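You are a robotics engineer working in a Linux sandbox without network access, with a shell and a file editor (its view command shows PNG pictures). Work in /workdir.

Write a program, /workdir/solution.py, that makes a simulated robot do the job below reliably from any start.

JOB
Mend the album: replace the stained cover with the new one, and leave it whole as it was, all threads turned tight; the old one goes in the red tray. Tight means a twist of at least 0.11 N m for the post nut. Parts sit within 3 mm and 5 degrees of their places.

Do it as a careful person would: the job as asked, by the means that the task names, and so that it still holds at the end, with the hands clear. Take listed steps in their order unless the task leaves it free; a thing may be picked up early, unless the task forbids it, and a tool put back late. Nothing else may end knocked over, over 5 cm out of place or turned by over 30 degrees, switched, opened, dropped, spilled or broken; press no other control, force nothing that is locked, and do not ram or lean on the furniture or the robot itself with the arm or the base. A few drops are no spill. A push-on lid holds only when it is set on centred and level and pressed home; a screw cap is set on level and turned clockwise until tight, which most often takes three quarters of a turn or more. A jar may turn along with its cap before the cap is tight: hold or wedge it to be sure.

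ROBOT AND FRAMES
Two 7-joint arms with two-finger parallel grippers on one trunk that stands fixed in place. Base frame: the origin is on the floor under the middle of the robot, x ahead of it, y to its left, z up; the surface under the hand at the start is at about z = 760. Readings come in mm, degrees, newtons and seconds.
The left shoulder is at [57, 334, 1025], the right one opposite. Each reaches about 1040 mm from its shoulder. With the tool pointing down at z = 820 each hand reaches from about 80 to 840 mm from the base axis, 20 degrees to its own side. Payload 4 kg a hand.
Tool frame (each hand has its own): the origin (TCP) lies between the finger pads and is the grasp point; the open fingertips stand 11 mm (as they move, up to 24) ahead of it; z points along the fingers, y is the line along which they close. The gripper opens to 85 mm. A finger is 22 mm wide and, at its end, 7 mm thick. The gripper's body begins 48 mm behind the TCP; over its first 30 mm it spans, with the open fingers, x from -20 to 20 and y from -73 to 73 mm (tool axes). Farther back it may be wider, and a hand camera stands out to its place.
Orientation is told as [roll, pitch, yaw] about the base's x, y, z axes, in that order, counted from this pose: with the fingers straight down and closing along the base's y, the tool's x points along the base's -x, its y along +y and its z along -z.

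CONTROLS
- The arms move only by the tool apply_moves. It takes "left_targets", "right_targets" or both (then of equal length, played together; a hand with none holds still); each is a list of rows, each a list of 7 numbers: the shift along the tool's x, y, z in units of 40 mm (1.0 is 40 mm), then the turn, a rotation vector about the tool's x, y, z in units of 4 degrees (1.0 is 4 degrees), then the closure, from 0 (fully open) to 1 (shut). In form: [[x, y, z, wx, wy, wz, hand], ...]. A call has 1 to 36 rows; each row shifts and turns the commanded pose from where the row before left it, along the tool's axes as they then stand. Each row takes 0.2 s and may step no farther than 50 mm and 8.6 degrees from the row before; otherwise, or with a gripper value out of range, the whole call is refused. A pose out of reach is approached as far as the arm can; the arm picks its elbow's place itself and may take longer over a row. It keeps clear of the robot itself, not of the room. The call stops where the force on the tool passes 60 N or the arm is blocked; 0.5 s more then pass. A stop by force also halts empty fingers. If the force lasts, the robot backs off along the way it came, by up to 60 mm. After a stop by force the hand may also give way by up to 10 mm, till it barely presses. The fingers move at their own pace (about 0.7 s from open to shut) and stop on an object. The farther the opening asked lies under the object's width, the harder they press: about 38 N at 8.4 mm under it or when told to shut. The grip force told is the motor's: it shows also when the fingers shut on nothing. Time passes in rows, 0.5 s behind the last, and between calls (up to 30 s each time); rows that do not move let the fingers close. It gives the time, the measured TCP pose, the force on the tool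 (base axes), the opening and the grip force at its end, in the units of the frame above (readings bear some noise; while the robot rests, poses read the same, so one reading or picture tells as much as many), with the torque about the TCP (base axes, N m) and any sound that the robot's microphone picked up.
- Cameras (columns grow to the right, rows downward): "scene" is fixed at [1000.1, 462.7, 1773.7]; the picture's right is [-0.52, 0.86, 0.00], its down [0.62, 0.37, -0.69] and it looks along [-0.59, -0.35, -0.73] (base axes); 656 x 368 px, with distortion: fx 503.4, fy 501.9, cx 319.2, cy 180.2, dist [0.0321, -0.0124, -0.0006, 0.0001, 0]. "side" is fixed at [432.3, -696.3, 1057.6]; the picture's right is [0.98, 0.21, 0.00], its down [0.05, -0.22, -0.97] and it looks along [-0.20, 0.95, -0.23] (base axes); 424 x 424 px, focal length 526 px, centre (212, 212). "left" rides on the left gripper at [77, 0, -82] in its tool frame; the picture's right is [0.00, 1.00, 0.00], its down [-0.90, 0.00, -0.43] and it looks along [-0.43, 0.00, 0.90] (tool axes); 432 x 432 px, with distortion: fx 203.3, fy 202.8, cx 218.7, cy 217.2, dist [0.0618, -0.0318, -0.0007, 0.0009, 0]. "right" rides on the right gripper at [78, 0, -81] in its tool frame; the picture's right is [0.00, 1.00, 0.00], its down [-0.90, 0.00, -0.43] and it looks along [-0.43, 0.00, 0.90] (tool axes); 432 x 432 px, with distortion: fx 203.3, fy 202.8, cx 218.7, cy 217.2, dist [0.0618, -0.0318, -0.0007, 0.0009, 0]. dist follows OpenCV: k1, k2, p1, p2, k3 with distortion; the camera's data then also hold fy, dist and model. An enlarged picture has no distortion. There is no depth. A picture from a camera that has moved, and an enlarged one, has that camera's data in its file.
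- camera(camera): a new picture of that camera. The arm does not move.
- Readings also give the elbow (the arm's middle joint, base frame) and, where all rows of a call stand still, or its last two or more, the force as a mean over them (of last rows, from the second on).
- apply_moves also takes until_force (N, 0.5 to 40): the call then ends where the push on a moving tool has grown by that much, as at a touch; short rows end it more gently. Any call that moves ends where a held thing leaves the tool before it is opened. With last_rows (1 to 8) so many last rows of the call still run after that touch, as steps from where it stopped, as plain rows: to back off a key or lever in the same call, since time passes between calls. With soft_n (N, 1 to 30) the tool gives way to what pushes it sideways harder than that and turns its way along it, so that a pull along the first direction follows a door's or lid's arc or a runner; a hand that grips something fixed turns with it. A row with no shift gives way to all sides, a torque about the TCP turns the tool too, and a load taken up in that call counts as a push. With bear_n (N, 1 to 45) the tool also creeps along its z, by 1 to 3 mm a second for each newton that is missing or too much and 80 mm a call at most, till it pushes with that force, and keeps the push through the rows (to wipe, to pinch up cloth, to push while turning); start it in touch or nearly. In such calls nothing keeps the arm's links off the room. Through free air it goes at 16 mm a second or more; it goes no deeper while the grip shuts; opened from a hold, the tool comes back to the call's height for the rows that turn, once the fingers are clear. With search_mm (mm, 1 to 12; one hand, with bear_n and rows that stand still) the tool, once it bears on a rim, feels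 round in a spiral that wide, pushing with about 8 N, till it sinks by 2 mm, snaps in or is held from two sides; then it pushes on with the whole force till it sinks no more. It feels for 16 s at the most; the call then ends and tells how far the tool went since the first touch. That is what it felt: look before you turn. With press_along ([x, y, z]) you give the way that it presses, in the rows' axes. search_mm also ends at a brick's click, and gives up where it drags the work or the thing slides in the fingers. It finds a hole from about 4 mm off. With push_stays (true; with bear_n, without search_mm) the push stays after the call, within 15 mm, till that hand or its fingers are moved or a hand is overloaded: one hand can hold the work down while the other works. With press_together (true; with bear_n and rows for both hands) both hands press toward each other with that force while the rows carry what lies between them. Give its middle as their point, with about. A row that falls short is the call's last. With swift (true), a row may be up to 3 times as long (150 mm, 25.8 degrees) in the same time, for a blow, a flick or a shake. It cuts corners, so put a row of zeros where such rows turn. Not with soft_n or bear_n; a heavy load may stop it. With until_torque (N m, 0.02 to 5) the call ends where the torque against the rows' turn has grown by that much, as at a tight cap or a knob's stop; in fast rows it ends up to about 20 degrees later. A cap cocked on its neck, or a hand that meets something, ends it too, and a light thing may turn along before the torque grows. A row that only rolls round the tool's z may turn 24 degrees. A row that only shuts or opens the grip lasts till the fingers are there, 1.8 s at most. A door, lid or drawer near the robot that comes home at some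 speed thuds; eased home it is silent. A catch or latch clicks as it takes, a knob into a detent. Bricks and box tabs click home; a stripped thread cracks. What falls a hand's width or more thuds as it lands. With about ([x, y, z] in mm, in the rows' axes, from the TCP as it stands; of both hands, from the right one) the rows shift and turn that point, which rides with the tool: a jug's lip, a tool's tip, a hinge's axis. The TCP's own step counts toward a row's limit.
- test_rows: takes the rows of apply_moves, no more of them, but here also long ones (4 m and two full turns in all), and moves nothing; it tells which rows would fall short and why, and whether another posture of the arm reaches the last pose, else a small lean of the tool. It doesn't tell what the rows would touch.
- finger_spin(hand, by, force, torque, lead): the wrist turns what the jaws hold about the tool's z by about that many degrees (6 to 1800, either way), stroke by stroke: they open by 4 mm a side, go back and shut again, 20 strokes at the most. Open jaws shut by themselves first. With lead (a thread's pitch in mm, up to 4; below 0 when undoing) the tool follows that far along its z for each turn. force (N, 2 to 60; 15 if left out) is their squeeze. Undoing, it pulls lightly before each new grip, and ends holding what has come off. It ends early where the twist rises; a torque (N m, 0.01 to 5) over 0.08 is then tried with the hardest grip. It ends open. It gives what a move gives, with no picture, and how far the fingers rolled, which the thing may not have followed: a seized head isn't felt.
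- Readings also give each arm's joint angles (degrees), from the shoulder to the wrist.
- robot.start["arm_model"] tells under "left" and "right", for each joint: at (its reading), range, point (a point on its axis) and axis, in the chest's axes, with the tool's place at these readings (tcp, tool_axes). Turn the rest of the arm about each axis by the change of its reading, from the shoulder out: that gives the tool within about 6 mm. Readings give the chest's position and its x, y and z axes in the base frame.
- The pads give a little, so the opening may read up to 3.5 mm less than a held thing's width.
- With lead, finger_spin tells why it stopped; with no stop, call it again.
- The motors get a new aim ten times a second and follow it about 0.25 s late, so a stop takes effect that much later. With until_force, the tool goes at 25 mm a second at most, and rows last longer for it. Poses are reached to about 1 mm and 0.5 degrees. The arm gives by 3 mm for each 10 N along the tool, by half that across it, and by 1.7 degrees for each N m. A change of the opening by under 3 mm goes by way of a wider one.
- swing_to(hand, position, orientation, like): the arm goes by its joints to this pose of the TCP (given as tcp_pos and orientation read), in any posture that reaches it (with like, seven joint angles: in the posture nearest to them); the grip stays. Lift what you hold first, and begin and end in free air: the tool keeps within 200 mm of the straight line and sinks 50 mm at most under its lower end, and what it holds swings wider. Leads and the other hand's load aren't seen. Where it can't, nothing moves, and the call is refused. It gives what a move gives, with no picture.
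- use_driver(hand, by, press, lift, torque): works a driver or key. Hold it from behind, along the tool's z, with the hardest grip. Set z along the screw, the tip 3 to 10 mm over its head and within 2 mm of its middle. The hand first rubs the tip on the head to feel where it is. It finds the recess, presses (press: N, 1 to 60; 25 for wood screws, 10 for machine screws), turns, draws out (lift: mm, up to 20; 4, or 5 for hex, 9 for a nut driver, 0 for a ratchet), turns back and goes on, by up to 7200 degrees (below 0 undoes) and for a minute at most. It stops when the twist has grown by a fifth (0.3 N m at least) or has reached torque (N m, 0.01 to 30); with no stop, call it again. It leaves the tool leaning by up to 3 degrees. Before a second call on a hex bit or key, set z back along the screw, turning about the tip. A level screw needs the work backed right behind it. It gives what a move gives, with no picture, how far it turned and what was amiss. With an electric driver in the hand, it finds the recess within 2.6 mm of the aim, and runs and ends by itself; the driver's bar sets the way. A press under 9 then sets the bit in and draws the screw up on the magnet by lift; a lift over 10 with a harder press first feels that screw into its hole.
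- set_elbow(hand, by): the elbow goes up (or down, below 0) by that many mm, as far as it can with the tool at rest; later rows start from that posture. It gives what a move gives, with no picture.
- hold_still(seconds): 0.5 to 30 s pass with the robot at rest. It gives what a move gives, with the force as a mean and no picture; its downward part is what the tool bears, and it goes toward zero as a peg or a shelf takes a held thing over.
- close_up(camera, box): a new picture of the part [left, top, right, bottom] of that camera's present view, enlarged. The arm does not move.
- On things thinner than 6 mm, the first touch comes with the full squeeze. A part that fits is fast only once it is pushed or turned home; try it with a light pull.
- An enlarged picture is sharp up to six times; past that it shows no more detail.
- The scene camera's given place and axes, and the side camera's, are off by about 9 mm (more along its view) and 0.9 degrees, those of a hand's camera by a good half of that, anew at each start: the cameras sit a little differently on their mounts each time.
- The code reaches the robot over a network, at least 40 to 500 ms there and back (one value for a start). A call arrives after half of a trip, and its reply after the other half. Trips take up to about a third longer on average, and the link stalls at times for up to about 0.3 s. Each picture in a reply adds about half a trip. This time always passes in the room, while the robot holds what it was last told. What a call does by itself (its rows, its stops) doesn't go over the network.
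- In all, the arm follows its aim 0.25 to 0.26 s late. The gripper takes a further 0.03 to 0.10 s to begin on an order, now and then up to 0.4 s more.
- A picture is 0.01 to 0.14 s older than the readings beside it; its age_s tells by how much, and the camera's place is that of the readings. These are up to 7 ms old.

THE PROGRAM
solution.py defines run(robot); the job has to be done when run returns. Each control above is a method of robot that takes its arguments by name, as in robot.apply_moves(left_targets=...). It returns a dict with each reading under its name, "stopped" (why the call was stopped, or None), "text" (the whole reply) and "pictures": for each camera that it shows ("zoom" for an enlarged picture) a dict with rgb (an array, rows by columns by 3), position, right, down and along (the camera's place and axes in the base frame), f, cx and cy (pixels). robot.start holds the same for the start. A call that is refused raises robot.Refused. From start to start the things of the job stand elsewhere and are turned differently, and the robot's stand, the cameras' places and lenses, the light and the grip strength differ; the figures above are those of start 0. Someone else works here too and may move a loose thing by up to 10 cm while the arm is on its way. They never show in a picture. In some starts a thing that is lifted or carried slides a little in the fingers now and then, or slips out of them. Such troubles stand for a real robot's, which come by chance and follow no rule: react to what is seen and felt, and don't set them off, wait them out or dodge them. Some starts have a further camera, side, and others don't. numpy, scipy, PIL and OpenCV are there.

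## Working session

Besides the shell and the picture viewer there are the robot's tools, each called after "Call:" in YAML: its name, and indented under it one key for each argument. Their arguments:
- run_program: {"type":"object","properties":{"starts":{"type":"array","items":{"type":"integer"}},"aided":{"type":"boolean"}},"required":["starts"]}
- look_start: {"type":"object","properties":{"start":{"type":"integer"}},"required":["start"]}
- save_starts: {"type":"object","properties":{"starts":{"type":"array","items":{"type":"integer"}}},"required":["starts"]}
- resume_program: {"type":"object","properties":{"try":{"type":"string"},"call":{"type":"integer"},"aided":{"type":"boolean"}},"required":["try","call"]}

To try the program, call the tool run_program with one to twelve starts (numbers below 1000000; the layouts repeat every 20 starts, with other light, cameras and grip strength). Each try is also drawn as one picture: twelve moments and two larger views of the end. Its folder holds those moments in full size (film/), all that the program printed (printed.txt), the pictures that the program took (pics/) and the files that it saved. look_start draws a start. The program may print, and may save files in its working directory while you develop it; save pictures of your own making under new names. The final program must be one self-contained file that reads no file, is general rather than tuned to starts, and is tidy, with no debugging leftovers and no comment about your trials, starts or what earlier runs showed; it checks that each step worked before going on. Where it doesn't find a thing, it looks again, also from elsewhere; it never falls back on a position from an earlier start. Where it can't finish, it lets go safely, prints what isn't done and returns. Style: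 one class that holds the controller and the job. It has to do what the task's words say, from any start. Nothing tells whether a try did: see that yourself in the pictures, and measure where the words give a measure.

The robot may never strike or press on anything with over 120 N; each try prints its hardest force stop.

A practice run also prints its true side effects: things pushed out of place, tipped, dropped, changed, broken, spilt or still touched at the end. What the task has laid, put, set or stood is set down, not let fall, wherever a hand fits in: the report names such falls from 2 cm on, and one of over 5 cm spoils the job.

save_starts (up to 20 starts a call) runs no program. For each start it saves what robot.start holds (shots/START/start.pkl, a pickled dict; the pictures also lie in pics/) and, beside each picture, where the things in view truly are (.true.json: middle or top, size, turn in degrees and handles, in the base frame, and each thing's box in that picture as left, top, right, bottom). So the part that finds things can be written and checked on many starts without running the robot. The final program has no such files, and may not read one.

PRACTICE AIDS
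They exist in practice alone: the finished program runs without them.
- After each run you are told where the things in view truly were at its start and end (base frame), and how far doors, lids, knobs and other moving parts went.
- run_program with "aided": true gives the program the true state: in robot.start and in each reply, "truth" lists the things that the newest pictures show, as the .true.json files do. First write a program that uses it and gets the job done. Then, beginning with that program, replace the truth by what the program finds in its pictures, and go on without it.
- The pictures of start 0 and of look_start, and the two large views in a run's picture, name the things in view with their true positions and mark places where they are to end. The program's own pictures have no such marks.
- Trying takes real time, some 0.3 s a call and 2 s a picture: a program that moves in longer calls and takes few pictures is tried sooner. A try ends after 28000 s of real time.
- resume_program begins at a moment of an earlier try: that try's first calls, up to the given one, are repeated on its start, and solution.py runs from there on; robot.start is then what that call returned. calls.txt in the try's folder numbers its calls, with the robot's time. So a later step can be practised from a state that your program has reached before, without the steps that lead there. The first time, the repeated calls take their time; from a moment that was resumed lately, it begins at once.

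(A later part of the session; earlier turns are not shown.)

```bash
        axis = (FLIP @ self.in_hand[:3, 3]).tolist()
        self.play(self.rows_twisting(STROKE_CW, 8.2), bear_n=7, until_torque=0.2, about=axis)
        if not self.is_threaded():
            self.lift(name)
            return False
        self.count_stroke(name, -STROKE_RISE)
        self.wind_back(STROKE_CCW)
        return True

    def holds_twist(self):
        """Whether two small further turns both meet the twist of a tight nut."""
        for _ in range(2):
            self.play(self.rows_twisting(self.aim[YAW] - 4, 2.5), bear_n=9)
            if self.reply["left_torque"][Z] < TIGHT:
                return False
        return True

    def tighten(self, name):
        """Turn a nut down, stroke by stroke, until it is tight; the push keeps the album from turning."""
        for _ in range(14):
            self.take_hold(name)
            rate = 24.0 if self.nut_height(name) > STRIP_TOP + 1.8 else 8.2
            if self.play(self.rows_twisting(STROKE_CW, rate), bear_n=9, until_torque=0.22) and self.holds_twist():
                self.release(name)
                return
            self.count_stroke(name, STROKE_RISE * (self.aim[YAW] - STROKE_CCW) / (STROKE_CCW - STROKE_CW))
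            self.wind_back(STROKE_CCW)
        raise RuntimeError(f"the {name} does not get tight")

    # ----- the steps of the job -----

    def park_right_hand(self):
        start = frame(*self.reply["right_tcp_pos"], *self.reply["right_orientation"])
        way = FLIP @ to_local(start, [400, -420, self.table + 320])
        count = int(np.linalg.norm(way) / 40) + 1
        self.read(self.robot.apply_moves(right_targets=[[*(way / count / 40).tolist(), 0, 0, 0, 0]] * count))
        if self.reply["stopped"]:
            raise RuntimeError(self.reply["stopped"])

    def touch_table(self):
        spot = self.free_spots("near nut")[0]
        self.set_opening(0)
        self.travel(moved(spot, z=140))
        if not self.feel_down(140 - TIP + 50, 62):
            raise RuntimeError("the table is not felt")
        self.play(self.pause(5), bear_n=3)
        self.table = self.hand[Z, 3] - TIP
        self.rise()

    def calibrate(self):
        """Learn how the camera sits from four views of the old cover; tell whether they agree."""
        part, pose, views = PARTS[self.top], self.poses[self.top], []
        self.set_opening(85)
        for turn, height, aside in ((0, 160, 50), (0, 120, -50), (100, 190, 0), (190, 130, 0)):
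            self.stand_over(to_base(pose, middle_of(part)), heading(pose) + turn, height, aside)
            views.append(self.look(to_base(pose, corners_of(part) * [1.2, 1.2, 1])))
        seen = [fit([view], part.edges, pose, (8, 8, 10, 1, 1, 3))[0] for view in views]
        mount = self.mount
        for _ in range(3):
            matches = [match(view, part.edges, shown, 2.5) for view, shown in zip(views, seen)]
            pose, error = solve(views, matches, pose, (20, 20, 0, 0, 0, 10), (8, 8, 8, 1, 1, 1))
            mount, seen = mount @ error, [pose] * len(views)
            for view in views:
                view.camera = view.camera @ error
        agreed = min(agreement(view, part.edges, pose) for view in views)
        if agreed < 0.7 or likeness(views[0], part, pose) < part.likeness:
            return False
        self.mount = mount
        self.move_album(pose)
        return True

    def get_ready(self, name):
        """Find the album by its cover, feel the table's height, and learn how the camera sits."""
        self.park_right_hand()
        for guess in self.sightings(name):
            self.poses.clear()
            self.move_album(guess)
            self.touch_table()
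            self.move_album(guess)
            if self.calibrate():
                return
        raise LookupError("the album is nowhere to be seen")

    def find_supply(self, name):
        self.find(name)
        self.poses["cover rest"] = moved(self.poses[name], z=-12)

    def take_off(self, name):
        """Take a nut or the strip off the posts and lay it on the table."""
        spot = self.free_spots(name)[0]
        self.find_album()
        self.find(name)
        if PARTS[name] is NUT and self.on_album(name):
            self.unscrew(name)
        else:
            self.pick(name)
        self.home = spot
        self.set_down()
        self.find(name)
        if self.poses[name][Z, 3] > self.table + 3 or lean(self.poses[name]) > 5:
            raise RuntimeError(f"the {name} does not lie on the table")

    def in_tray(self, name):
        x, y, z = abs(to_local(self.poses["tray"], to_base(self.poses[name], corners_of(PARTS[name])))).max(0)
        return x < 95 and y < 75 and z < TRAY_FLOOR + 14

    def discard(self, name):
        """See to it that the old cover lies in the tray."""
        self.find("tray")
        if self.top == name:
            self.find_album()
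        else:
            self.find(name)
        if not self.in_tray(name):
            self.pick(name)
            self.home = self.poses["tray"] @ IN_TRAY
            self.find("tray")
            self.home = self.poses["tray"] @ IN_TRAY
            self.sight_load()
            self.set_down()
            self.find(name)
        if not self.in_tray(name):
            raise RuntimeError(f"the {name} does not lie in the tray")

    def put_on(self, name):
        """Lay the new cover or the strip over the posts."""
        self.find(name)
        self.pick(name)
        foot = SEATS[name][Z, 3]
        for _ in range(3):
            self.find_album()
            self.move_album(self.sight_posts(self.poses["album"], [-POST_X, POST_X], foot))
            if self.lower_on_posts(self.poses["album"] @ SEATS[name], 3.0):
                break
            self.rise(7)
        else:
            raise RuntimeError(f"the {name} does not go over the posts")
        self.release(name)
        self.find(name)
        under = frame(*self.poses[name][:2, 3], self.table, yaw=heading(self.poses[name]))
        posts = self.sight_posts(under, [-POST_X, POST_X], foot + PARTS[name].boxes[-1][-1])
        self.top = "new cover"
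        self.move_album(posts)

    def screw_on(self, name):
        """Put a nut on its post and turn it tight."""
        self.find_album()
        self.find(name)
        if self.on_album(name):
            self.approach(name, self.nut_grasp(name, STROKE_CCW))
        else:
            self.pick(name)
            if not any(self.start_nut(name) for _ in range(2)):
                raise RuntimeError(f"the {name} does not take the thread")
        self.tighten(name)
        if self.nut_height(name) > STRIP_TOP + 1.5:
            self.take_off(name)
            raise RuntimeError(f"the {name} jammed before it was down")

    def check_album(self, name):
        self.find_album()
        for nut in ("near nut", "far nut"):
            self.find(nut)
            if not self.on_album(nut):
                raise RuntimeError(f"the {nut} is not on the {name}")

    def attempt(self, step, name):
        """Try a step on a part until it works, with a fresh look at the part after each trouble."""
        tries = TRIES
        while tries > 0:
            try:
                step(name)
                return True
            except (RuntimeError, LookupError, self.robot.Refused) as trouble:
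                print(f"Trouble: {trouble}.")
                tries -= TRIES / 2 if isinstance(trouble, LookupError) else 1
                self.unsure.add(name)
                with contextlib.suppress(RuntimeError, self.robot.Refused):
                    self.let_go()
        return False

    def mend(self):
        steps = [("find", self.get_ready, "stained cover"),
                 ("find", self.find, "tray"),
                 ("find", self.find_supply, "new cover"),
                 ("take off", self.take_off, "near nut"),
                 ("take off", self.take_off, "far nut"),
                 ("take off", self.take_off, "strip"),
                 ("discard", self.discard, "stained cover"),
                 ("put on", self.put_on, "new cover"),
                 ("put on", self.put_on, "strip"),
                 ("screw on", self.screw_on, "near nut"),
                 ("screw on", self.screw_on, "far nut"),
                 ("check", self.discard, "stained cover"),
                 ("check", self.check_album, "album")]
        while steps and self.attempt(*steps[0][1:]):
            steps.pop(0)
        with contextlib.suppress(RuntimeError, self.robot.Refused):
            self.travel(frame(*OUTLOOKS[0], self.table + 300))
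        undone = "; ".join(f"{verb} the {name}" for verb, _, name in steps)
        print(f"Not done: {undone}." if undone else "The album is mended.")


def run(robot):
    AlbumMender(robot).mend()
EOF
sed -i 's/^import itertools/import contextlib\nimport itertools/' vis.py
cat > t1.py <<'EOF'
from off2 import *
exec(open('job.py').read())
for r,ns,name,c in (('018_start107',(71,72),'near nut',(483,211)),('018_start105',(46,47),'far nut',(514,97)),('018_start105',(41,42),'far nut',(470,27)),('018_start101',(96,97),'far nut',(580,145)),('018_start101',(59,60),'new cover',(430,185)),('018_start100',(53,54),'new cover',(493,79))):
    vs=[V(r,n) for n in ns]; part=PARTS[name]; t=time.time()
    sp=rough_poses(vs,part,c,110,760+np.arange(0,48,6)); print(r,ns,'%.1fs'%(time.time()-t),[(x['centre'],x.get('tilt'),x['yaw']) for x in vs[0].truth if x['name']==NM.get(name,name) and 'centre' in x])
    for s in sp[:3]:
        t=time.time(); p,q=fit_postures(vs,part,s); print('   ',place_of(s)[[0,1,2,5]],'->',to_base(p,middle_of(part)),'lean %.0f q %.2f  %.1fs'%(lean(p),q,time.time()-t), p[:3,2])
EOF
python t1.py
```

```text
018_start107 (71, 72) 0.7s [([455.0, 205.0, 766.0], 180, -38.0), ([543.0, 185.0, 766.0], 0, 174.0)]
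    [455.5 206.  760.    0. ] -> [455.64 205.67 763.42] lean 0 q 0.88  10.6s [0. 0. 1.]
    [539.5 186.5 766.    0. ] -> [543.89 184.97 765.49] lean 0 q 0.95  7.7s [0. 0. 1.]
    [409. 161. 784.   0.] -> [408.93 162.98 795.34] lean 96 q 0.39  7.6s [ 0.99 -0.11 -0.11]
018_start105 (46, 47) 0.5s [([361.0, 39.0, 766.0], 0, 92.0), ([513.0, 92.0, 770.0], 90, 66.0)]
    [515.   90.5 760.    0. ] -> [513.57  91.24 770.42] lean 89 q 0.77  7.3s [ 0.92 -0.39  0.01]
    [477.5  45.5 802.    0. ] -> [465.33  56.74 798.88] lean 97 q 0.40  8.1s [-0.94  0.31 -0.12]
    [503. 113. 790.   0.] -> [507.31 111.65 796.72] lean 97 q 0.50  8.5s [-0.93  0.33 -0.12]
018_start105 (41, 42) 0.6s [([472.0, 96.0, 766.0], 0, 169.0), ([472.0, 27.0, 811.0], 0, 18.0)]
    [471.   95.5 760.    0. ] -> [471.84  95.79 766.54] lean 0 q 1.00  10.0s [0. 0. 1.]
    [471.  25. 802.   0.] -> [471.56  26.14 811.39] lean 0 q 0.84  6.4s [0. 0. 1.]
    [463.5  83.5 796.    0. ] -> [468.24  88.28 783.54] lean 13 q 0.40  11.0s [-0.03  0.22  0.98]
018_start101 (96, 97) 0.6s [([317.0, 54.0, 805.0], 0, 20.0), ([583.0, 146.0, 766.0], 0, -126.0)]
    [582.5 146.  760.    0. ] -> [583.09 145.53 765.74] lean 0 q 0.99  10.8s [0. 0. 1.]
    [570.5 153.5 802.    0. ] -> [579.61 150.99 785.23] lean 17 q 0.27  10.9s [ 0.06 -0.28  0.96]
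    [570.5 138.5 802.    0. ] -> [579.82 140.73 785.83] lean 25 q 0.32  6.5s [-0.24  0.35  0.91]
018_start101 (59, 60) 6.9s [([442.0, 150.0, 774.0], 9, -82.0)]
    [430.55 194.55 772.    10.  ] -> [441.62 150.38 773.52] lean 9 q 0.99  6.1s [ 0.03 -0.15  0.99]
    [ 451.55   83.55  772.   -170.  ] -> [445.1  126.24 769.47] lean 9 q 0.73  4.9s [ 0.02 -0.15  0.99]
    [358.55 173.55 760.    60.  ] -> [411.9  162.41 775.37] lean 9 q 0.17  6.6s [ 0.16 -0.01  0.99]
018_start100 (53, 54) 6.0s [([468.0, 32.0, 787.0], 0, -108.0)]
    [481.55  70.55 790.   -20.  ] -> [468.51  31.97 787.59] lean 0 q 0.98  6.9s [0. 0. 1.]
    [406.55  88.55 760.    30.  ] -> [446.59  37.04 768.69] lean 23 q 0.16  5.5s [-0.25 -0.3   0.92]
    [451.55 -22.45 802.   165.  ] -> [460.89   8.57 787.27] lean 0 q 0.63  7.2s [0. 0. 1.]
```

```bash
cd /workdir && ls && wc -l vis.py job.py dev.py && cat vis.py
```

```text
base.py
col.py
dev.py
dims.py
e1.py
e2.py
e3.py
ed.py
exp.py
fit0.py
geo.py
job.py
job_018.py
lg
m007.pkl
m_left.png
m_right.png
m_scene0.png
m_scene1.png
mech.py
mont.py
mounts.pkl
mv.py
off.py
off2.py
pics
runs
shots
solution.py
start0
summ.py
t.png
t1.py
t10.py
t11.py
t2.py
t3.py
t4.py
t5.py
t6.py
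t7.py
t8.py
t9.py
tile.py
tl.py
vis.py
vis_018.py
vis_old.py
  433 vis.py
  785 job.py
   58 dev.py
 1276 total
"""Mend a post-bound album: swap its stained cover for the new one.

The left hand does the work and finds everything with its own camera. A pose is a 4 x 4 frame,
a place is [x, y, z, roll, pitch, yaw], all in mm and degrees. A part's frame has its origin on
the part's underside, midway between the post holes, x along the spine and z up. The hand's
frame is the tool's, turned so that z points up the wrist and x away from the camera.
"""
import contextlib
import itertools
from types import SimpleNamespace

import cv2
import numpy as np
from scipy.optimize import least_squares
from scipy.spatial.transform import Rotation

X, Y, Z, ROLL, PITCH, YAW = range(6)
# Edges are those of a block, under an overhang, of a hole, of a round side, printed, or of a red area.
STEP, UNDER, RIM, FLANK, LINE, HUE = range(6)

FLIP = np.diag([-1.0, 1.0, -1.0])   # between the tool's axes and the hand's
TIP = 24.0                          # the fingertips below the TCP
POST_X = 42.0                       # the posts, from the middle of the spine
PAGES_TOP, BAR_TOP, STRIP_TOP, THREAD_TOP, POST_TOP = 22.0, 33.0, 39.0, 45.0, 48.0
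TRAY_FLOOR = 4.0


def frame(x=0.0, y=0.0, z=0.0, roll=0.0, pitch=0.0, yaw=0.0):
    pose = np.eye(4)
    pose[:3, :3] = Rotation.from_euler("xyz", [roll, pitch, yaw], degrees=True).as_matrix()
    pose[:3, 3] = x, y, z
    return pose


def place_of(pose, yaw_near=0.0):
    """The place of a pose, its yaw within half a turn of the given one."""
    pitch = np.degrees(np.arcsin(np.clip(-pose[2, 0], -1, 1)))
    roll, yaw = np.degrees(np.arctan2([pose[2, 1], pose[1, 0]], [pose[2, 2], pose[0, 0]]))
    return np.array([*pose[:3, 3], roll, pitch, yaw_near + wrap(yaw - yaw_near)])


def to_base(pose, points):
    return np.asarray(points, float) @ pose[:3, :3].T + pose[:3, 3]


def to_local(pose, points):
    return (np.asarray(points, float) - pose[:3, 3]) @ pose[:3, :3]


def moved(pose, x=0.0, y=0.0, z=0.0):
    """A pose shifted along the base's axes."""
    return frame(x, y, z) @ pose


def facing(pose, yaw):
    """The level pose at the same point with this yaw."""
    return frame(*pose[:3, 3], yaw=yaw)


def heading(pose):
    return place_of(pose)[YAW]


def lean(pose):
    return np.degrees(np.arccos(np.clip(pose[2, 2], -1, 1)))


def wrap(angle, period=360.0):
    return (angle + period / 2) % period - period / 2


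def apart(a, b):
    """The distance of two poses, seen from above."""
    return np.linalg.norm(a[:2, 3] - b[:2, 3])


def ramp(value, low, high):
    return np.clip((value - low) / (high - low), 0, 1)


def grid(*axes):
    return np.array(list(itertools.product(*axes)), float)


def path(corners, z, kind=STEP):
    """Edge samples as rows of point, tangent, the side (up or down) of their face, and kind."""
    samples = []
    for a, b in zip(corners, corners[1:]):
        length = np.hypot(*np.subtract(b, a))
        tangent = np.subtract(b, a) / length
        samples += [[*(a + tangent * s), z, *tangent, 0, 1, kind]
                    for s in np.linspace(2.5, length - 2.5, max(5, int(length / 4)))]
    return np.array(samples)


def rectangle(x0, x1, y0, y1, z, kind=STEP):
    return path([(x0, y0), (x1, y0), (x1, y1), (x0, y1), (x0, y0)], z, kind)


def ring(x, radius, z, count=16, side=1, kind=RIM):
    turns = np.arange(count) * 2 * np.pi / count
    return np.array([[x + radius * c, radius * s, z, -s, c, 0, side, kind]
                     for c, s in zip(np.cos(turns), np.sin(turns))])


def flanks(x, radius, z0, z1):
    """The two outlines of an upright cylinder; in place of a side they carry their radius."""
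    return np.array([[x, 0, z, 0, 0, 1, r, FLANK] for z in np.linspace(z0, z1, 8) for r in (-radius, radius)])


def post(x, foot):
    """A post that shows from the height foot upward."""
    return np.vstack([flanks(x, 3, foot + 2, POST_TOP - 2.5), ring(x, 3, POST_TOP - 2), ring(x, 2, POST_TOP)])


def holes(radius, z):
    return np.vstack([ring(-POST_X, radius, z), ring(POST_X, radius, z)])


def postures(*turns):
    return [frame()] + [frame(0, 0, 0, *turn) for turn in turns]


# A part is known by its edges, and by patches (colour, weight, x0, x1, y0, y1) at the height face
# whose weighted mean colours sum to more than likeness. It may have come to rest in any of its
# postures. Its boxes are what the hand must miss. Each axis may be off from the last sight of it by
# its doubt, or in the fingers by its play. The fingers close on its width with the TCP hold above
# its underside, at one of the offsets along x and one of the turns.
COVER_EDGES = np.vstack([rectangle(-64.4, 64.4, -87.3, -23.2, 3, LINE),
                         path([(-75, -12), (-75, -97.6), (75, -97.6), (75, -12)], 2.7),
                         path([(75, -12), (75, 12), (-75, 12), (-75, -12)], 10.4)])
COVER_PATCHES = [("blue", 0.6, -72, 72, -96, -14), ("blue", -0.6, -84, 84, -107, 14),
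                 ("red", 0.15, -73, 73, -11, 11), ("blue", -0.3, -73, 73, -10, 12)]
COVER = dict(boxes=[(-75, 75, -98, 12, 0, 3), (-75, 75, -12, 12, 0, 11)], face=5, period=360,
             postures=postures((14, 0), (-14, 0), (0, 12), (0, -12)),
             doubt=(6, 6, 1, 0, 0, 4), play=(3, 1, 2, 2, 3, 1.5), width=24.8, hold=28.5, offsets=(0, 15, -15, 30, -30, 45, -45), turns=(0,))
NUT = SimpleNamespace(
    edges=np.vstack([ring(0, 10.73, 12.9, 48, 1, STEP), ring(0, 10.73, 2.9, 48, -1, STEP), flanks(0, 10.8, 4, 12),
                     ring(0, 3.35, 13, 24), ring(0, 3.35, 0, 24, -1), ring(0, 8, 0, 36, -1, UNDER)]),
    patches=[("brass", 0.5, -8, 8, -8, 8), ("brass", -0.5, -20, 20, -20, 20), ("wood", 0.8, -8, 8, -8, 8),
             ("wood", -0.8, -20, 20, -20, 20), ("busy", 1.2, -12, 12, -12, 12), ("busy", -1.2, -20, 20, -20, 20)],
    likeness=0.15, postures=postures((180, 0), *[(0, 90, yaw) for yaw in range(0, 360, 30)]),
    boxes=[(-11, 11, -11, 11, 0, 13)], face=10, period=0,
    doubt=(3, 3, 0, 0, 0, 0), play=(2, 0.7, 0, 0, 0, 0), width=21.2, hold=28.0, offsets=(0, 6, -6), turns=range(0, 180, 15))
PARTS = {
    "new cover": SimpleNamespace(
        edges=np.vstack([COVER_EDGES, holes(4.15, 11)]),
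        patches=COVER_PATCHES + [("blue", 0.4, -45, 15, -80, -35)], likeness=0.45, **COVER),
    "stained cover": SimpleNamespace(
        edges=COVER_EDGES,
        patches=COVER_PATCHES + [("light", 0.2, -45, 15, -80, -35), ("blue", -0.7, -45, 15, -80, -35),
                                 ("blue", 0.3, 48, 72, -94, -16), ("blue", 0.2, -72, -60, -94, -16)],
        likeness=0.38, **COVER),
    "album": SimpleNamespace(
        edges=np.vstack([rectangle(-71, 71, -94, 10.2, PAGES_TOP),
                         post(-POST_X, PAGES_TOP), post(POST_X, PAGES_TOP)]),
        patches=[("light", 2.0, -71, 71, -94, 10), ("light", -2.0, -84, 84, -107, 23),
                 ("brass", 0.5, -48, -36, -6, 6), ("brass", 0.5, 36, 48, -6, 6)], likeness=0.3,
        boxes=[(-75, 75, -98, 12, 0, PAGES_TOP)] + [(x - 3, x + 3, -3, 3, 0, POST_TOP) for x in (-POST_X, POST_X)],
        face=PAGES_TOP, period=360, postures=postures(), doubt=(7, 7, 0, 0, 0, 4)),
    "strip": SimpleNamespace(
        edges=np.vstack([rectangle(-62, 62, -9, 9, 5.2), holes(3.44, 5)]),
        patches=[("wood", 1.6, -61, 61, -8, 8), ("wood", -1.6, -72, 72, -18, 18)], likeness=0.25,
        boxes=[(-62, 62, -9, 9, 0, 6)], face=6, period=180,
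        postures=postures((0, 14), (0, -14), (30, 0), (-30, 0), (90, 0)),
        doubt=(4, 4, 1, 0, 0, 3), play=(3, 1, 2, 0, 3, 1.5), width=18.0, hold=25.2, offsets=(0, 15, -15, 30, -30, 45, -45), turns=(0,)),
    "near nut": NUT,
    "far nut": NUT,
    "tray": SimpleNamespace(
        edges=np.vstack([path([(-84, -75), (84, -75)], 20, HUE), path([(95, -64), (95, 64)], 20, HUE),
                         path([(84, 75), (-84, 75)], 20, HUE), path([(-95, 64), (-95, -64)], 20, HUE)]),
        patches=[("red", 2.6, -96, 96, -76, 76), ("red", -1.1, -76, 76, -56, 56),
                 ("red", -1.0, -120, 120, -100, 100)], likeness=0.45,
        boxes=[(-95, 95, -75, 75, 0, TRAY_FLOOR), (-95, 95, -75, -71, 0, 22), (-95, 95, 71, 75, 0, 22),
               (-95, -91, -75, 75, 0, 22), (91, 95, -75, 75, 0, 22)],
        face=18, period=180, postures=postures(), doubt=(7, 7, 0, 0, 0, 3)),
    "cover rest": SimpleNamespace(
        boxes=[(-54, -44, -88, 2, 0, 12), (44, 54, -88, 2, 0, 12), (-54, 54, -49, -37, 0, 12)]),
}


def corners_of(part):
    return np.vstack([grid(box[0:2], box[2:4], box[4:6]) for box in part.boxes])


def middle_of(part):
    corners = corners_of(part)
    return (corners.min(0) + corners.max(0)) / 2


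def fill(boxes, spacing):
    """Points that fill boxes."""
    return np.vstack([grid(*[np.linspace(low, high, 2 + int((high - low) / spacing))
                             for low, high in zip(box[::2], box[1::2])]) for box in boxes])


def camera_of(picture):
    camera = frame(*picture["position"])
    camera[:3, :3] = Rotation.from_matrix(np.transpose([picture[k] for k in ("right", "down", "along")])).as_matrix()
    return camera


def make_view(picture, mount, hand, opening, load):
    """A picture with its camera, the hand, and the load as its pose in the hand and its part."""
    return SimpleNamespace(rgb=picture["rgb"].astype(np.float32) / 255, camera=camera_of(picture) @ mount,
                           focal=picture["f"], centre=np.array([picture["cx"], picture["cy"]]) - 0.5,
                           hand=hand, opening=opening, load=load, filtered={})


def project(view, points):
    local = to_local(view.camera, points)
    return view.focal * local[..., :2] / np.maximum(local[..., 2:], 1) + view.centre


def in_sight(view, points):
    """Which points lie in the picture and are hidden neither by the gripper nor by its load."""
    pixels = project(view, points)
    seen = ((pixels > 2) & (pixels < np.array(view.rgb.shape[1::-1]) - 3)).all(-1)
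    eye = to_local(view.hand, view.camera[:3, 3])
    ray = to_local(view.hand, points) - eye
    for x, lowest, gap in ((-12, -TIP, view.opening / 2), (12, -TIP, view.opening / 2),
                           (-20, 12, view.opening / 2), (-20, 42, 0)):
        reach = (x - eye[X]) / np.maximum(ray[..., X], 1e-6)
        hit = eye + ray * reach[..., None]
        seen &= ~((reach < 1) & (hit[..., Z] > lowest - 1) & (abs(hit[..., Y]) > gap - 1.5))
    if view.load is not None:
        in_hand, part = view.load
        eye, ray = to_local(in_hand, eye), ray @ in_hand[:3, :3]
        hit = eye + ray * ((part.face - eye[Z]) / np.minimum(ray[..., Z], -1e-6))[..., None]
        x0, x1, y0, y1 = np.add(part.boxes[0][:4], [-6, 6, -4, 4])
        seen &= ~((x0 < hit[..., X]) & (hit[..., X] < x1) & (y0 < hit[..., Y]) & (hit[..., Y] < y1))
    return seen


def colours_at(view, points):
    """How much (0 to 1) of each colour the picture shows at a sheet of points; nil where not seen."""
    rgb = cv2.remap(cv2.GaussianBlur(view.rgb, (0, 0), 0.7), project(view, points).astype(np.float32),
                    None, cv2.INTER_LINEAR)
    r, g, b = np.moveaxis(rgb, -1, 0)
    dark, bright = np.percentile(view.rgb[::4, ::4, 1], [35, 99])
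    dark = min(dark, 0.45 * bright)
    light = ramp((g - dark) / (bright - dark), 0.22, 0.42)
    red, warmth = ramp((r - g) / (r + g + 0.08), 0.15, 0.21), (r - b) / (r + b + 0.08)
    seen = in_sight(view, points)
    table_warmth = np.median(warmth[seen & (light == 0)]) if np.any(seen & (light == 0)) else 0
    colours = {"blue": ramp(-warmth, 0.06, 0.14), "red": red, "light": light,
               "brass": ramp((g - b) / (g + b + 0.2), 0.18, 0.3), "wood": light * ramp(warmth, 0.04, 0.1) * (1 - red),
               "busy": ramp(np.linalg.norm(np.gradient(rgb, axis=(0, 1)), axis=(0, 3)), 0.03, 0.1),
               "seen": 1.0, "bare": (abs(warmth - table_warmth) < 0.1) & (light < 0.8)}
    return {name: (share * seen).astype(np.float32) for name, share in colours.items()}


def sheet(x0, x1, y0, y1, z, grain):
    x, y = np.mgrid[x0:x1 + grain:grain, y0:y1 + grain:grain]
    return np.stack([x, y, np.full(x.shape, z)], -1)


def likeness(view, part, pose):
    return sum(weight * colours_at(view, to_base(pose, sheet(*area, part.face, 2.0)))[colour].mean()
               for colour, weight, *area in part.patches)


def colour_scores(views, part, points, grain):
    """For a part's face at each of a sheet of points: the best likeness of the colours, and its yaw."""
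    shown = [colours_at(view, points) for view in views]
    colours = {name: sum(each[name] for each in shown) for name in shown[0]}
    half = int(1.35 * np.abs([patch[2:] for patch in part.patches]).max() / grain)
    offsets = sheet(-half, half, -half, half, 0, 1) * grain
    yaws, scores = np.arange(-part.period / 2, part.period / 2 + 1, 5.0), []
    for yaw in yaws:
        u, v, _ = np.moveaxis(to_local(frame(yaw=yaw), offsets), -1, 0)
        kernels = {}
        for colour, weight, x0, x1, y0, y1 in part.patches:
            inside = ((x0 <= u) & (u <= x1) & (y0 <= v) & (v <= y1)).astype(np.float32)
            kernels[colour] = kernels.get(colour, 0) + inside * (weight / inside.sum())
        scores.append(sum(cv2.filter2D(colours[colour] / np.maximum(colours["seen"], 1), -1, kernel,
                                       borderType=cv2.BORDER_CONSTANT) for colour, kernel in kernels.items()))
    return np.max(scores, axis=0), yaws[np.argmax(scores, axis=0)]


def rough_poses(views, part, centre, reach, heights):
    """Level poses, within reach of a centre, where the colours are like the part's; the likeliest first."""
    size = np.abs([patch[2:] for patch in part.patches]).max()
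    grain, span = (1.5 if part is NUT else 3.0), reach + 1.35 * size
    x, y = centre[:2]
    points = np.array([sheet(x - span, x + span, y - span, y + span, z + part.face, grain) for z in heights])
    scores, yaws = np.stack([colour_scores(views, part, layer, grain) for layer in points], axis=1)
    scores[np.linalg.norm(points[..., :2] - (x, y), axis=-1) > reach] = -1
    found = []
    while scores.max() > part.likeness and len(found) < 6:
        top = np.unravel_index(scores.argmax(), scores.shape)
        found.append(frame(*points[top] - (0, 0, part.face), yaw=yaws[top]))
        scores[np.linalg.norm(points[..., :2] - points[top][:2], axis=-1) < 0.7 * size] = -1
    return found


def facing_edges(view, edges, pose):
    """The edge samples that face the camera, with the flanks moved out to the outline."""
    side, kind = edges[:, 6], edges[:, 7]
    to_eye = to_local(pose, view.camera[:3, 3]) - edges[:, :3]
    to_eye /= np.linalg.norm(to_eye, axis=1, keepdims=True)
    sideways = np.cross(edges[:, 3:6], to_eye)
    aslant = np.linalg.norm(sideways, axis=1) + 1e-9
    shifted = edges.copy()
    shifted[:, :3] += sideways * ((kind == FLANK) * side / aslant)[:, None]
    wall_shows = (sideways[:, Z] < -0.15) & ((kind == STEP) | (kind == UNDER) & (to_eye[:, Z] < 0.5))
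    return shifted[np.where(kind == FLANK, aslant > 0.25, (side * to_eye[:, Z] > 0.15) | wall_shows)]


def visible_edges(view, edges, pose):
    """The model's edges that this view shows: points in the part, normals in the picture, kinds."""
    edges = facing_edges(view, edges, pose)
    edges = edges[in_sight(view, to_base(pose, edges[:, :3]))]
    along = (project(view, to_base(pose, edges[:, :3] + 0.1 * edges[:, 3:6]))
             - project(view, to_base(pose, edges[:, :3])))
    return edges[:, :3], along[:, ::-1] * [1, -1] / (np.linalg.norm(along, axis=1, keepdims=True) + 1e-9), edges[:, 7]


def edge_image(view, kind, blur):
    """For each pixel, the quadratic form that tells an edge's strength from its normal."""
    if (kind, blur) not in view.filtered:
        red, green = view.rgb[..., [0, 0]], view.rgb[..., [1, 1]]
        image = (red - green) / (red + green + 0.08) if kind == HUE else view.rgb
        gy, gx = np.gradient(cv2.GaussianBlur(image, (0, 0), blur) * blur, axis=(0, 1))
        if kind == LINE:
            (rxy, rxx), ryy = np.gradient(gx[..., 0] * blur), np.gradient(gy[..., 0] * blur, axis=0)
            view.filtered[kind, blur] = -2 * np.dstack([rxx, 2 * rxy, ryy])
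        else:
            view.filtered[kind, blur] = np.dstack([(gx * gx).sum(2), 2 * (gx * gy).sum(2), (gy * gy).sum(2)])
    return view.filtered[kind, blur]


def edge_strength(view, pixels, normals, kinds, blur):
    """How clearly (0 to 1) an edge with each sample's normal runs through each of its pixels."""
    kinds = np.where(kinds < LINE, STEP, kinds)
    form = np.c_[normals[:, 0] ** 2, normals.prod(1), normals[:, 1] ** 2][:, None]
    strength = np.zeros(pixels.shape[:2])
    for kind in np.unique(kinds):
        rows = kinds == kind
        values = cv2.remap(edge_image(view, kind, blur), pixels[rows].astype(np.float32), None, cv2.INTER_CUBIC)
        strength[rows] = np.maximum((values * form[rows]).sum(2), 0) ** (1 if kind == LINE else 0.5)
    return strength / (strength + 0.04)


def search(views, edges, pose, spreads):
    """The pose with the clearest edges, by ever narrower random samples about the best so far."""
    random = np.random.default_rng(0)
    best = random.normal(0, spreads, (40, 6))
    best -= best.mean(0)
    for _ in range(12):
        changes = random.multivariate_normal(best.mean(0), 1.2 * np.cov(best.T), 400)
        turns = Rotation.from_euler("xyz", changes[:, 3:], degrees=True).as_matrix()
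        score = -0.002 * np.sum((changes / np.maximum(spreads, 1e-3)) ** 2, axis=1)
        for view in views:
            points, normals, kind = visible_edges(view, edges, pose @ frame(*best.mean(0)))
            if len(points):
                pixels = project(view, to_base(pose, (turns @ points.T).transpose(2, 0, 1) + changes[:, :3]))
                blur = float(np.clip(round(np.median(pixels.std(1)) / 3), 1, 4))
                score += edge_strength(view, pixels, normals, kind, blur).mean(0) / len(views)
        best = changes[np.argsort(score)[-30:]]
    return pose @ frame(*best[-1])


def match(view, edges, pose, window):
    """For each visible edge sample, the strongest edge within window pixels across it."""
    points, normals, kind = visible_edges(view, edges, pose)
    if not len(points):
        return points, normals, normals, kind
    pixels = project(view, to_base(pose, points))
    offsets = np.arange(-window, window + 0.25, 0.5)
    strength = edge_strength(view, pixels[:, None] + offsets[:, None] * normals[:, None], normals, kind, 1.0)
    peak = (strength * (1 - 0.15 * (offsets / window) ** 2)).argmax(1)
    inner = np.clip(peak, 1, len(offsets) - 2)
    a, b, c = [strength[np.arange(len(inner)), inner + k] for k in (-1, 0, 1)]
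    shift = offsets[inner] + np.clip(0.25 * (a - c) / np.minimum(a - 2 * b + c, -1e-6), -0.5, 0.5)
    return points, normals, pixels + shift[:, None] * normals, b * ((peak == inner) & (b > 0.15))


def solve(views, matches, pose, spreads, camera_spreads=(0,) * 6):
    """Least squares for the pose and for an error that all the views' cameras share."""
    spreads = np.r_[spreads, camera_spreads].astype(float)
    free = np.flatnonzero(spreads)

    def unpack(values):
        change = np.zeros(12)
        change[free] = values
        return pose @ frame(*change[:6]), frame(*change[6:])

    def misses(values):
        tried, error = unpack(values)
        found = [0.3 * values / spreads[free]]
        for view, (points, normals, pixels, weight) in zip(views, matches):
            lens = SimpleNamespace(camera=view.camera @ error, focal=view.focal, centre=view.centre)
            found.append(np.sum((project(lens, to_base(tried, points)) - pixels) * normals, axis=1) * weight)
        return np.concatenate(found)

    start = np.zeros(len(free))
    if any(camera_spreads):
        start = least_squares(misses, start).x
    return unpack(least_squares(misses, start, loss="cauchy", f_scale=0.4, max_nfev=30).x)


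def agreement(view, edges, pose):
    """The share of the visible edges that the picture bears out; nil when few are visible."""
    points, _, pixels, weight = match(view, edges, pose, 3.0)
    if len(points) <= 0.3 * len(facing_edges(view, edges, pose)):
        return 0.0
    miss = np.linalg.norm(project(view, to_base(pose, points)) - pixels, axis=1)
    scale = view.focal / np.linalg.norm(pose[:3, 3] - view.camera[:3, 3])
    return float(np.mean((weight > 0.15) & (miss < max(1.0, 0.3 * scale))))


def fit(views, edges, pose, spreads):
    """The pose that fits the views, and how well in the best two. Spreads tell how far each axis may be off."""
    found = []
    for start in (pose, search(views, edges, pose, spreads)):
        for window in (4.0, 3.0, 2.0):
            start, _ = solve(views, [match(view, edges, start, window) for view in views], start, spreads)
        found.append((start, np.mean(sorted(agreement(view, edges, start) for view in views)[-2:])))
    return max(found, key=lambda result: result[1])


def fit_postures(views, part, pose):
    """The best fit of a part near a level pose, whichever way it has come to rest there."""
    middle = frame(*middle_of(part))
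    spreads = np.add(part.doubt, (1, 1, 4, 7, 7, 0) if len(part.postures) > 1 else 0)
    pose, agreed = max((fit(views, part.edges, pose @ middle @ posture @ np.linalg.inv(middle), spreads)
                        for posture in part.postures), key=lambda result: result[1])
    if lean(pose) < 8:
        level, level_agreed = fit(views, part.edges, facing(pose, heading(pose)), part.doubt)
        if level_agreed > agreed - 0.05:
            return level, level_agreed
    return pose, agreed
```

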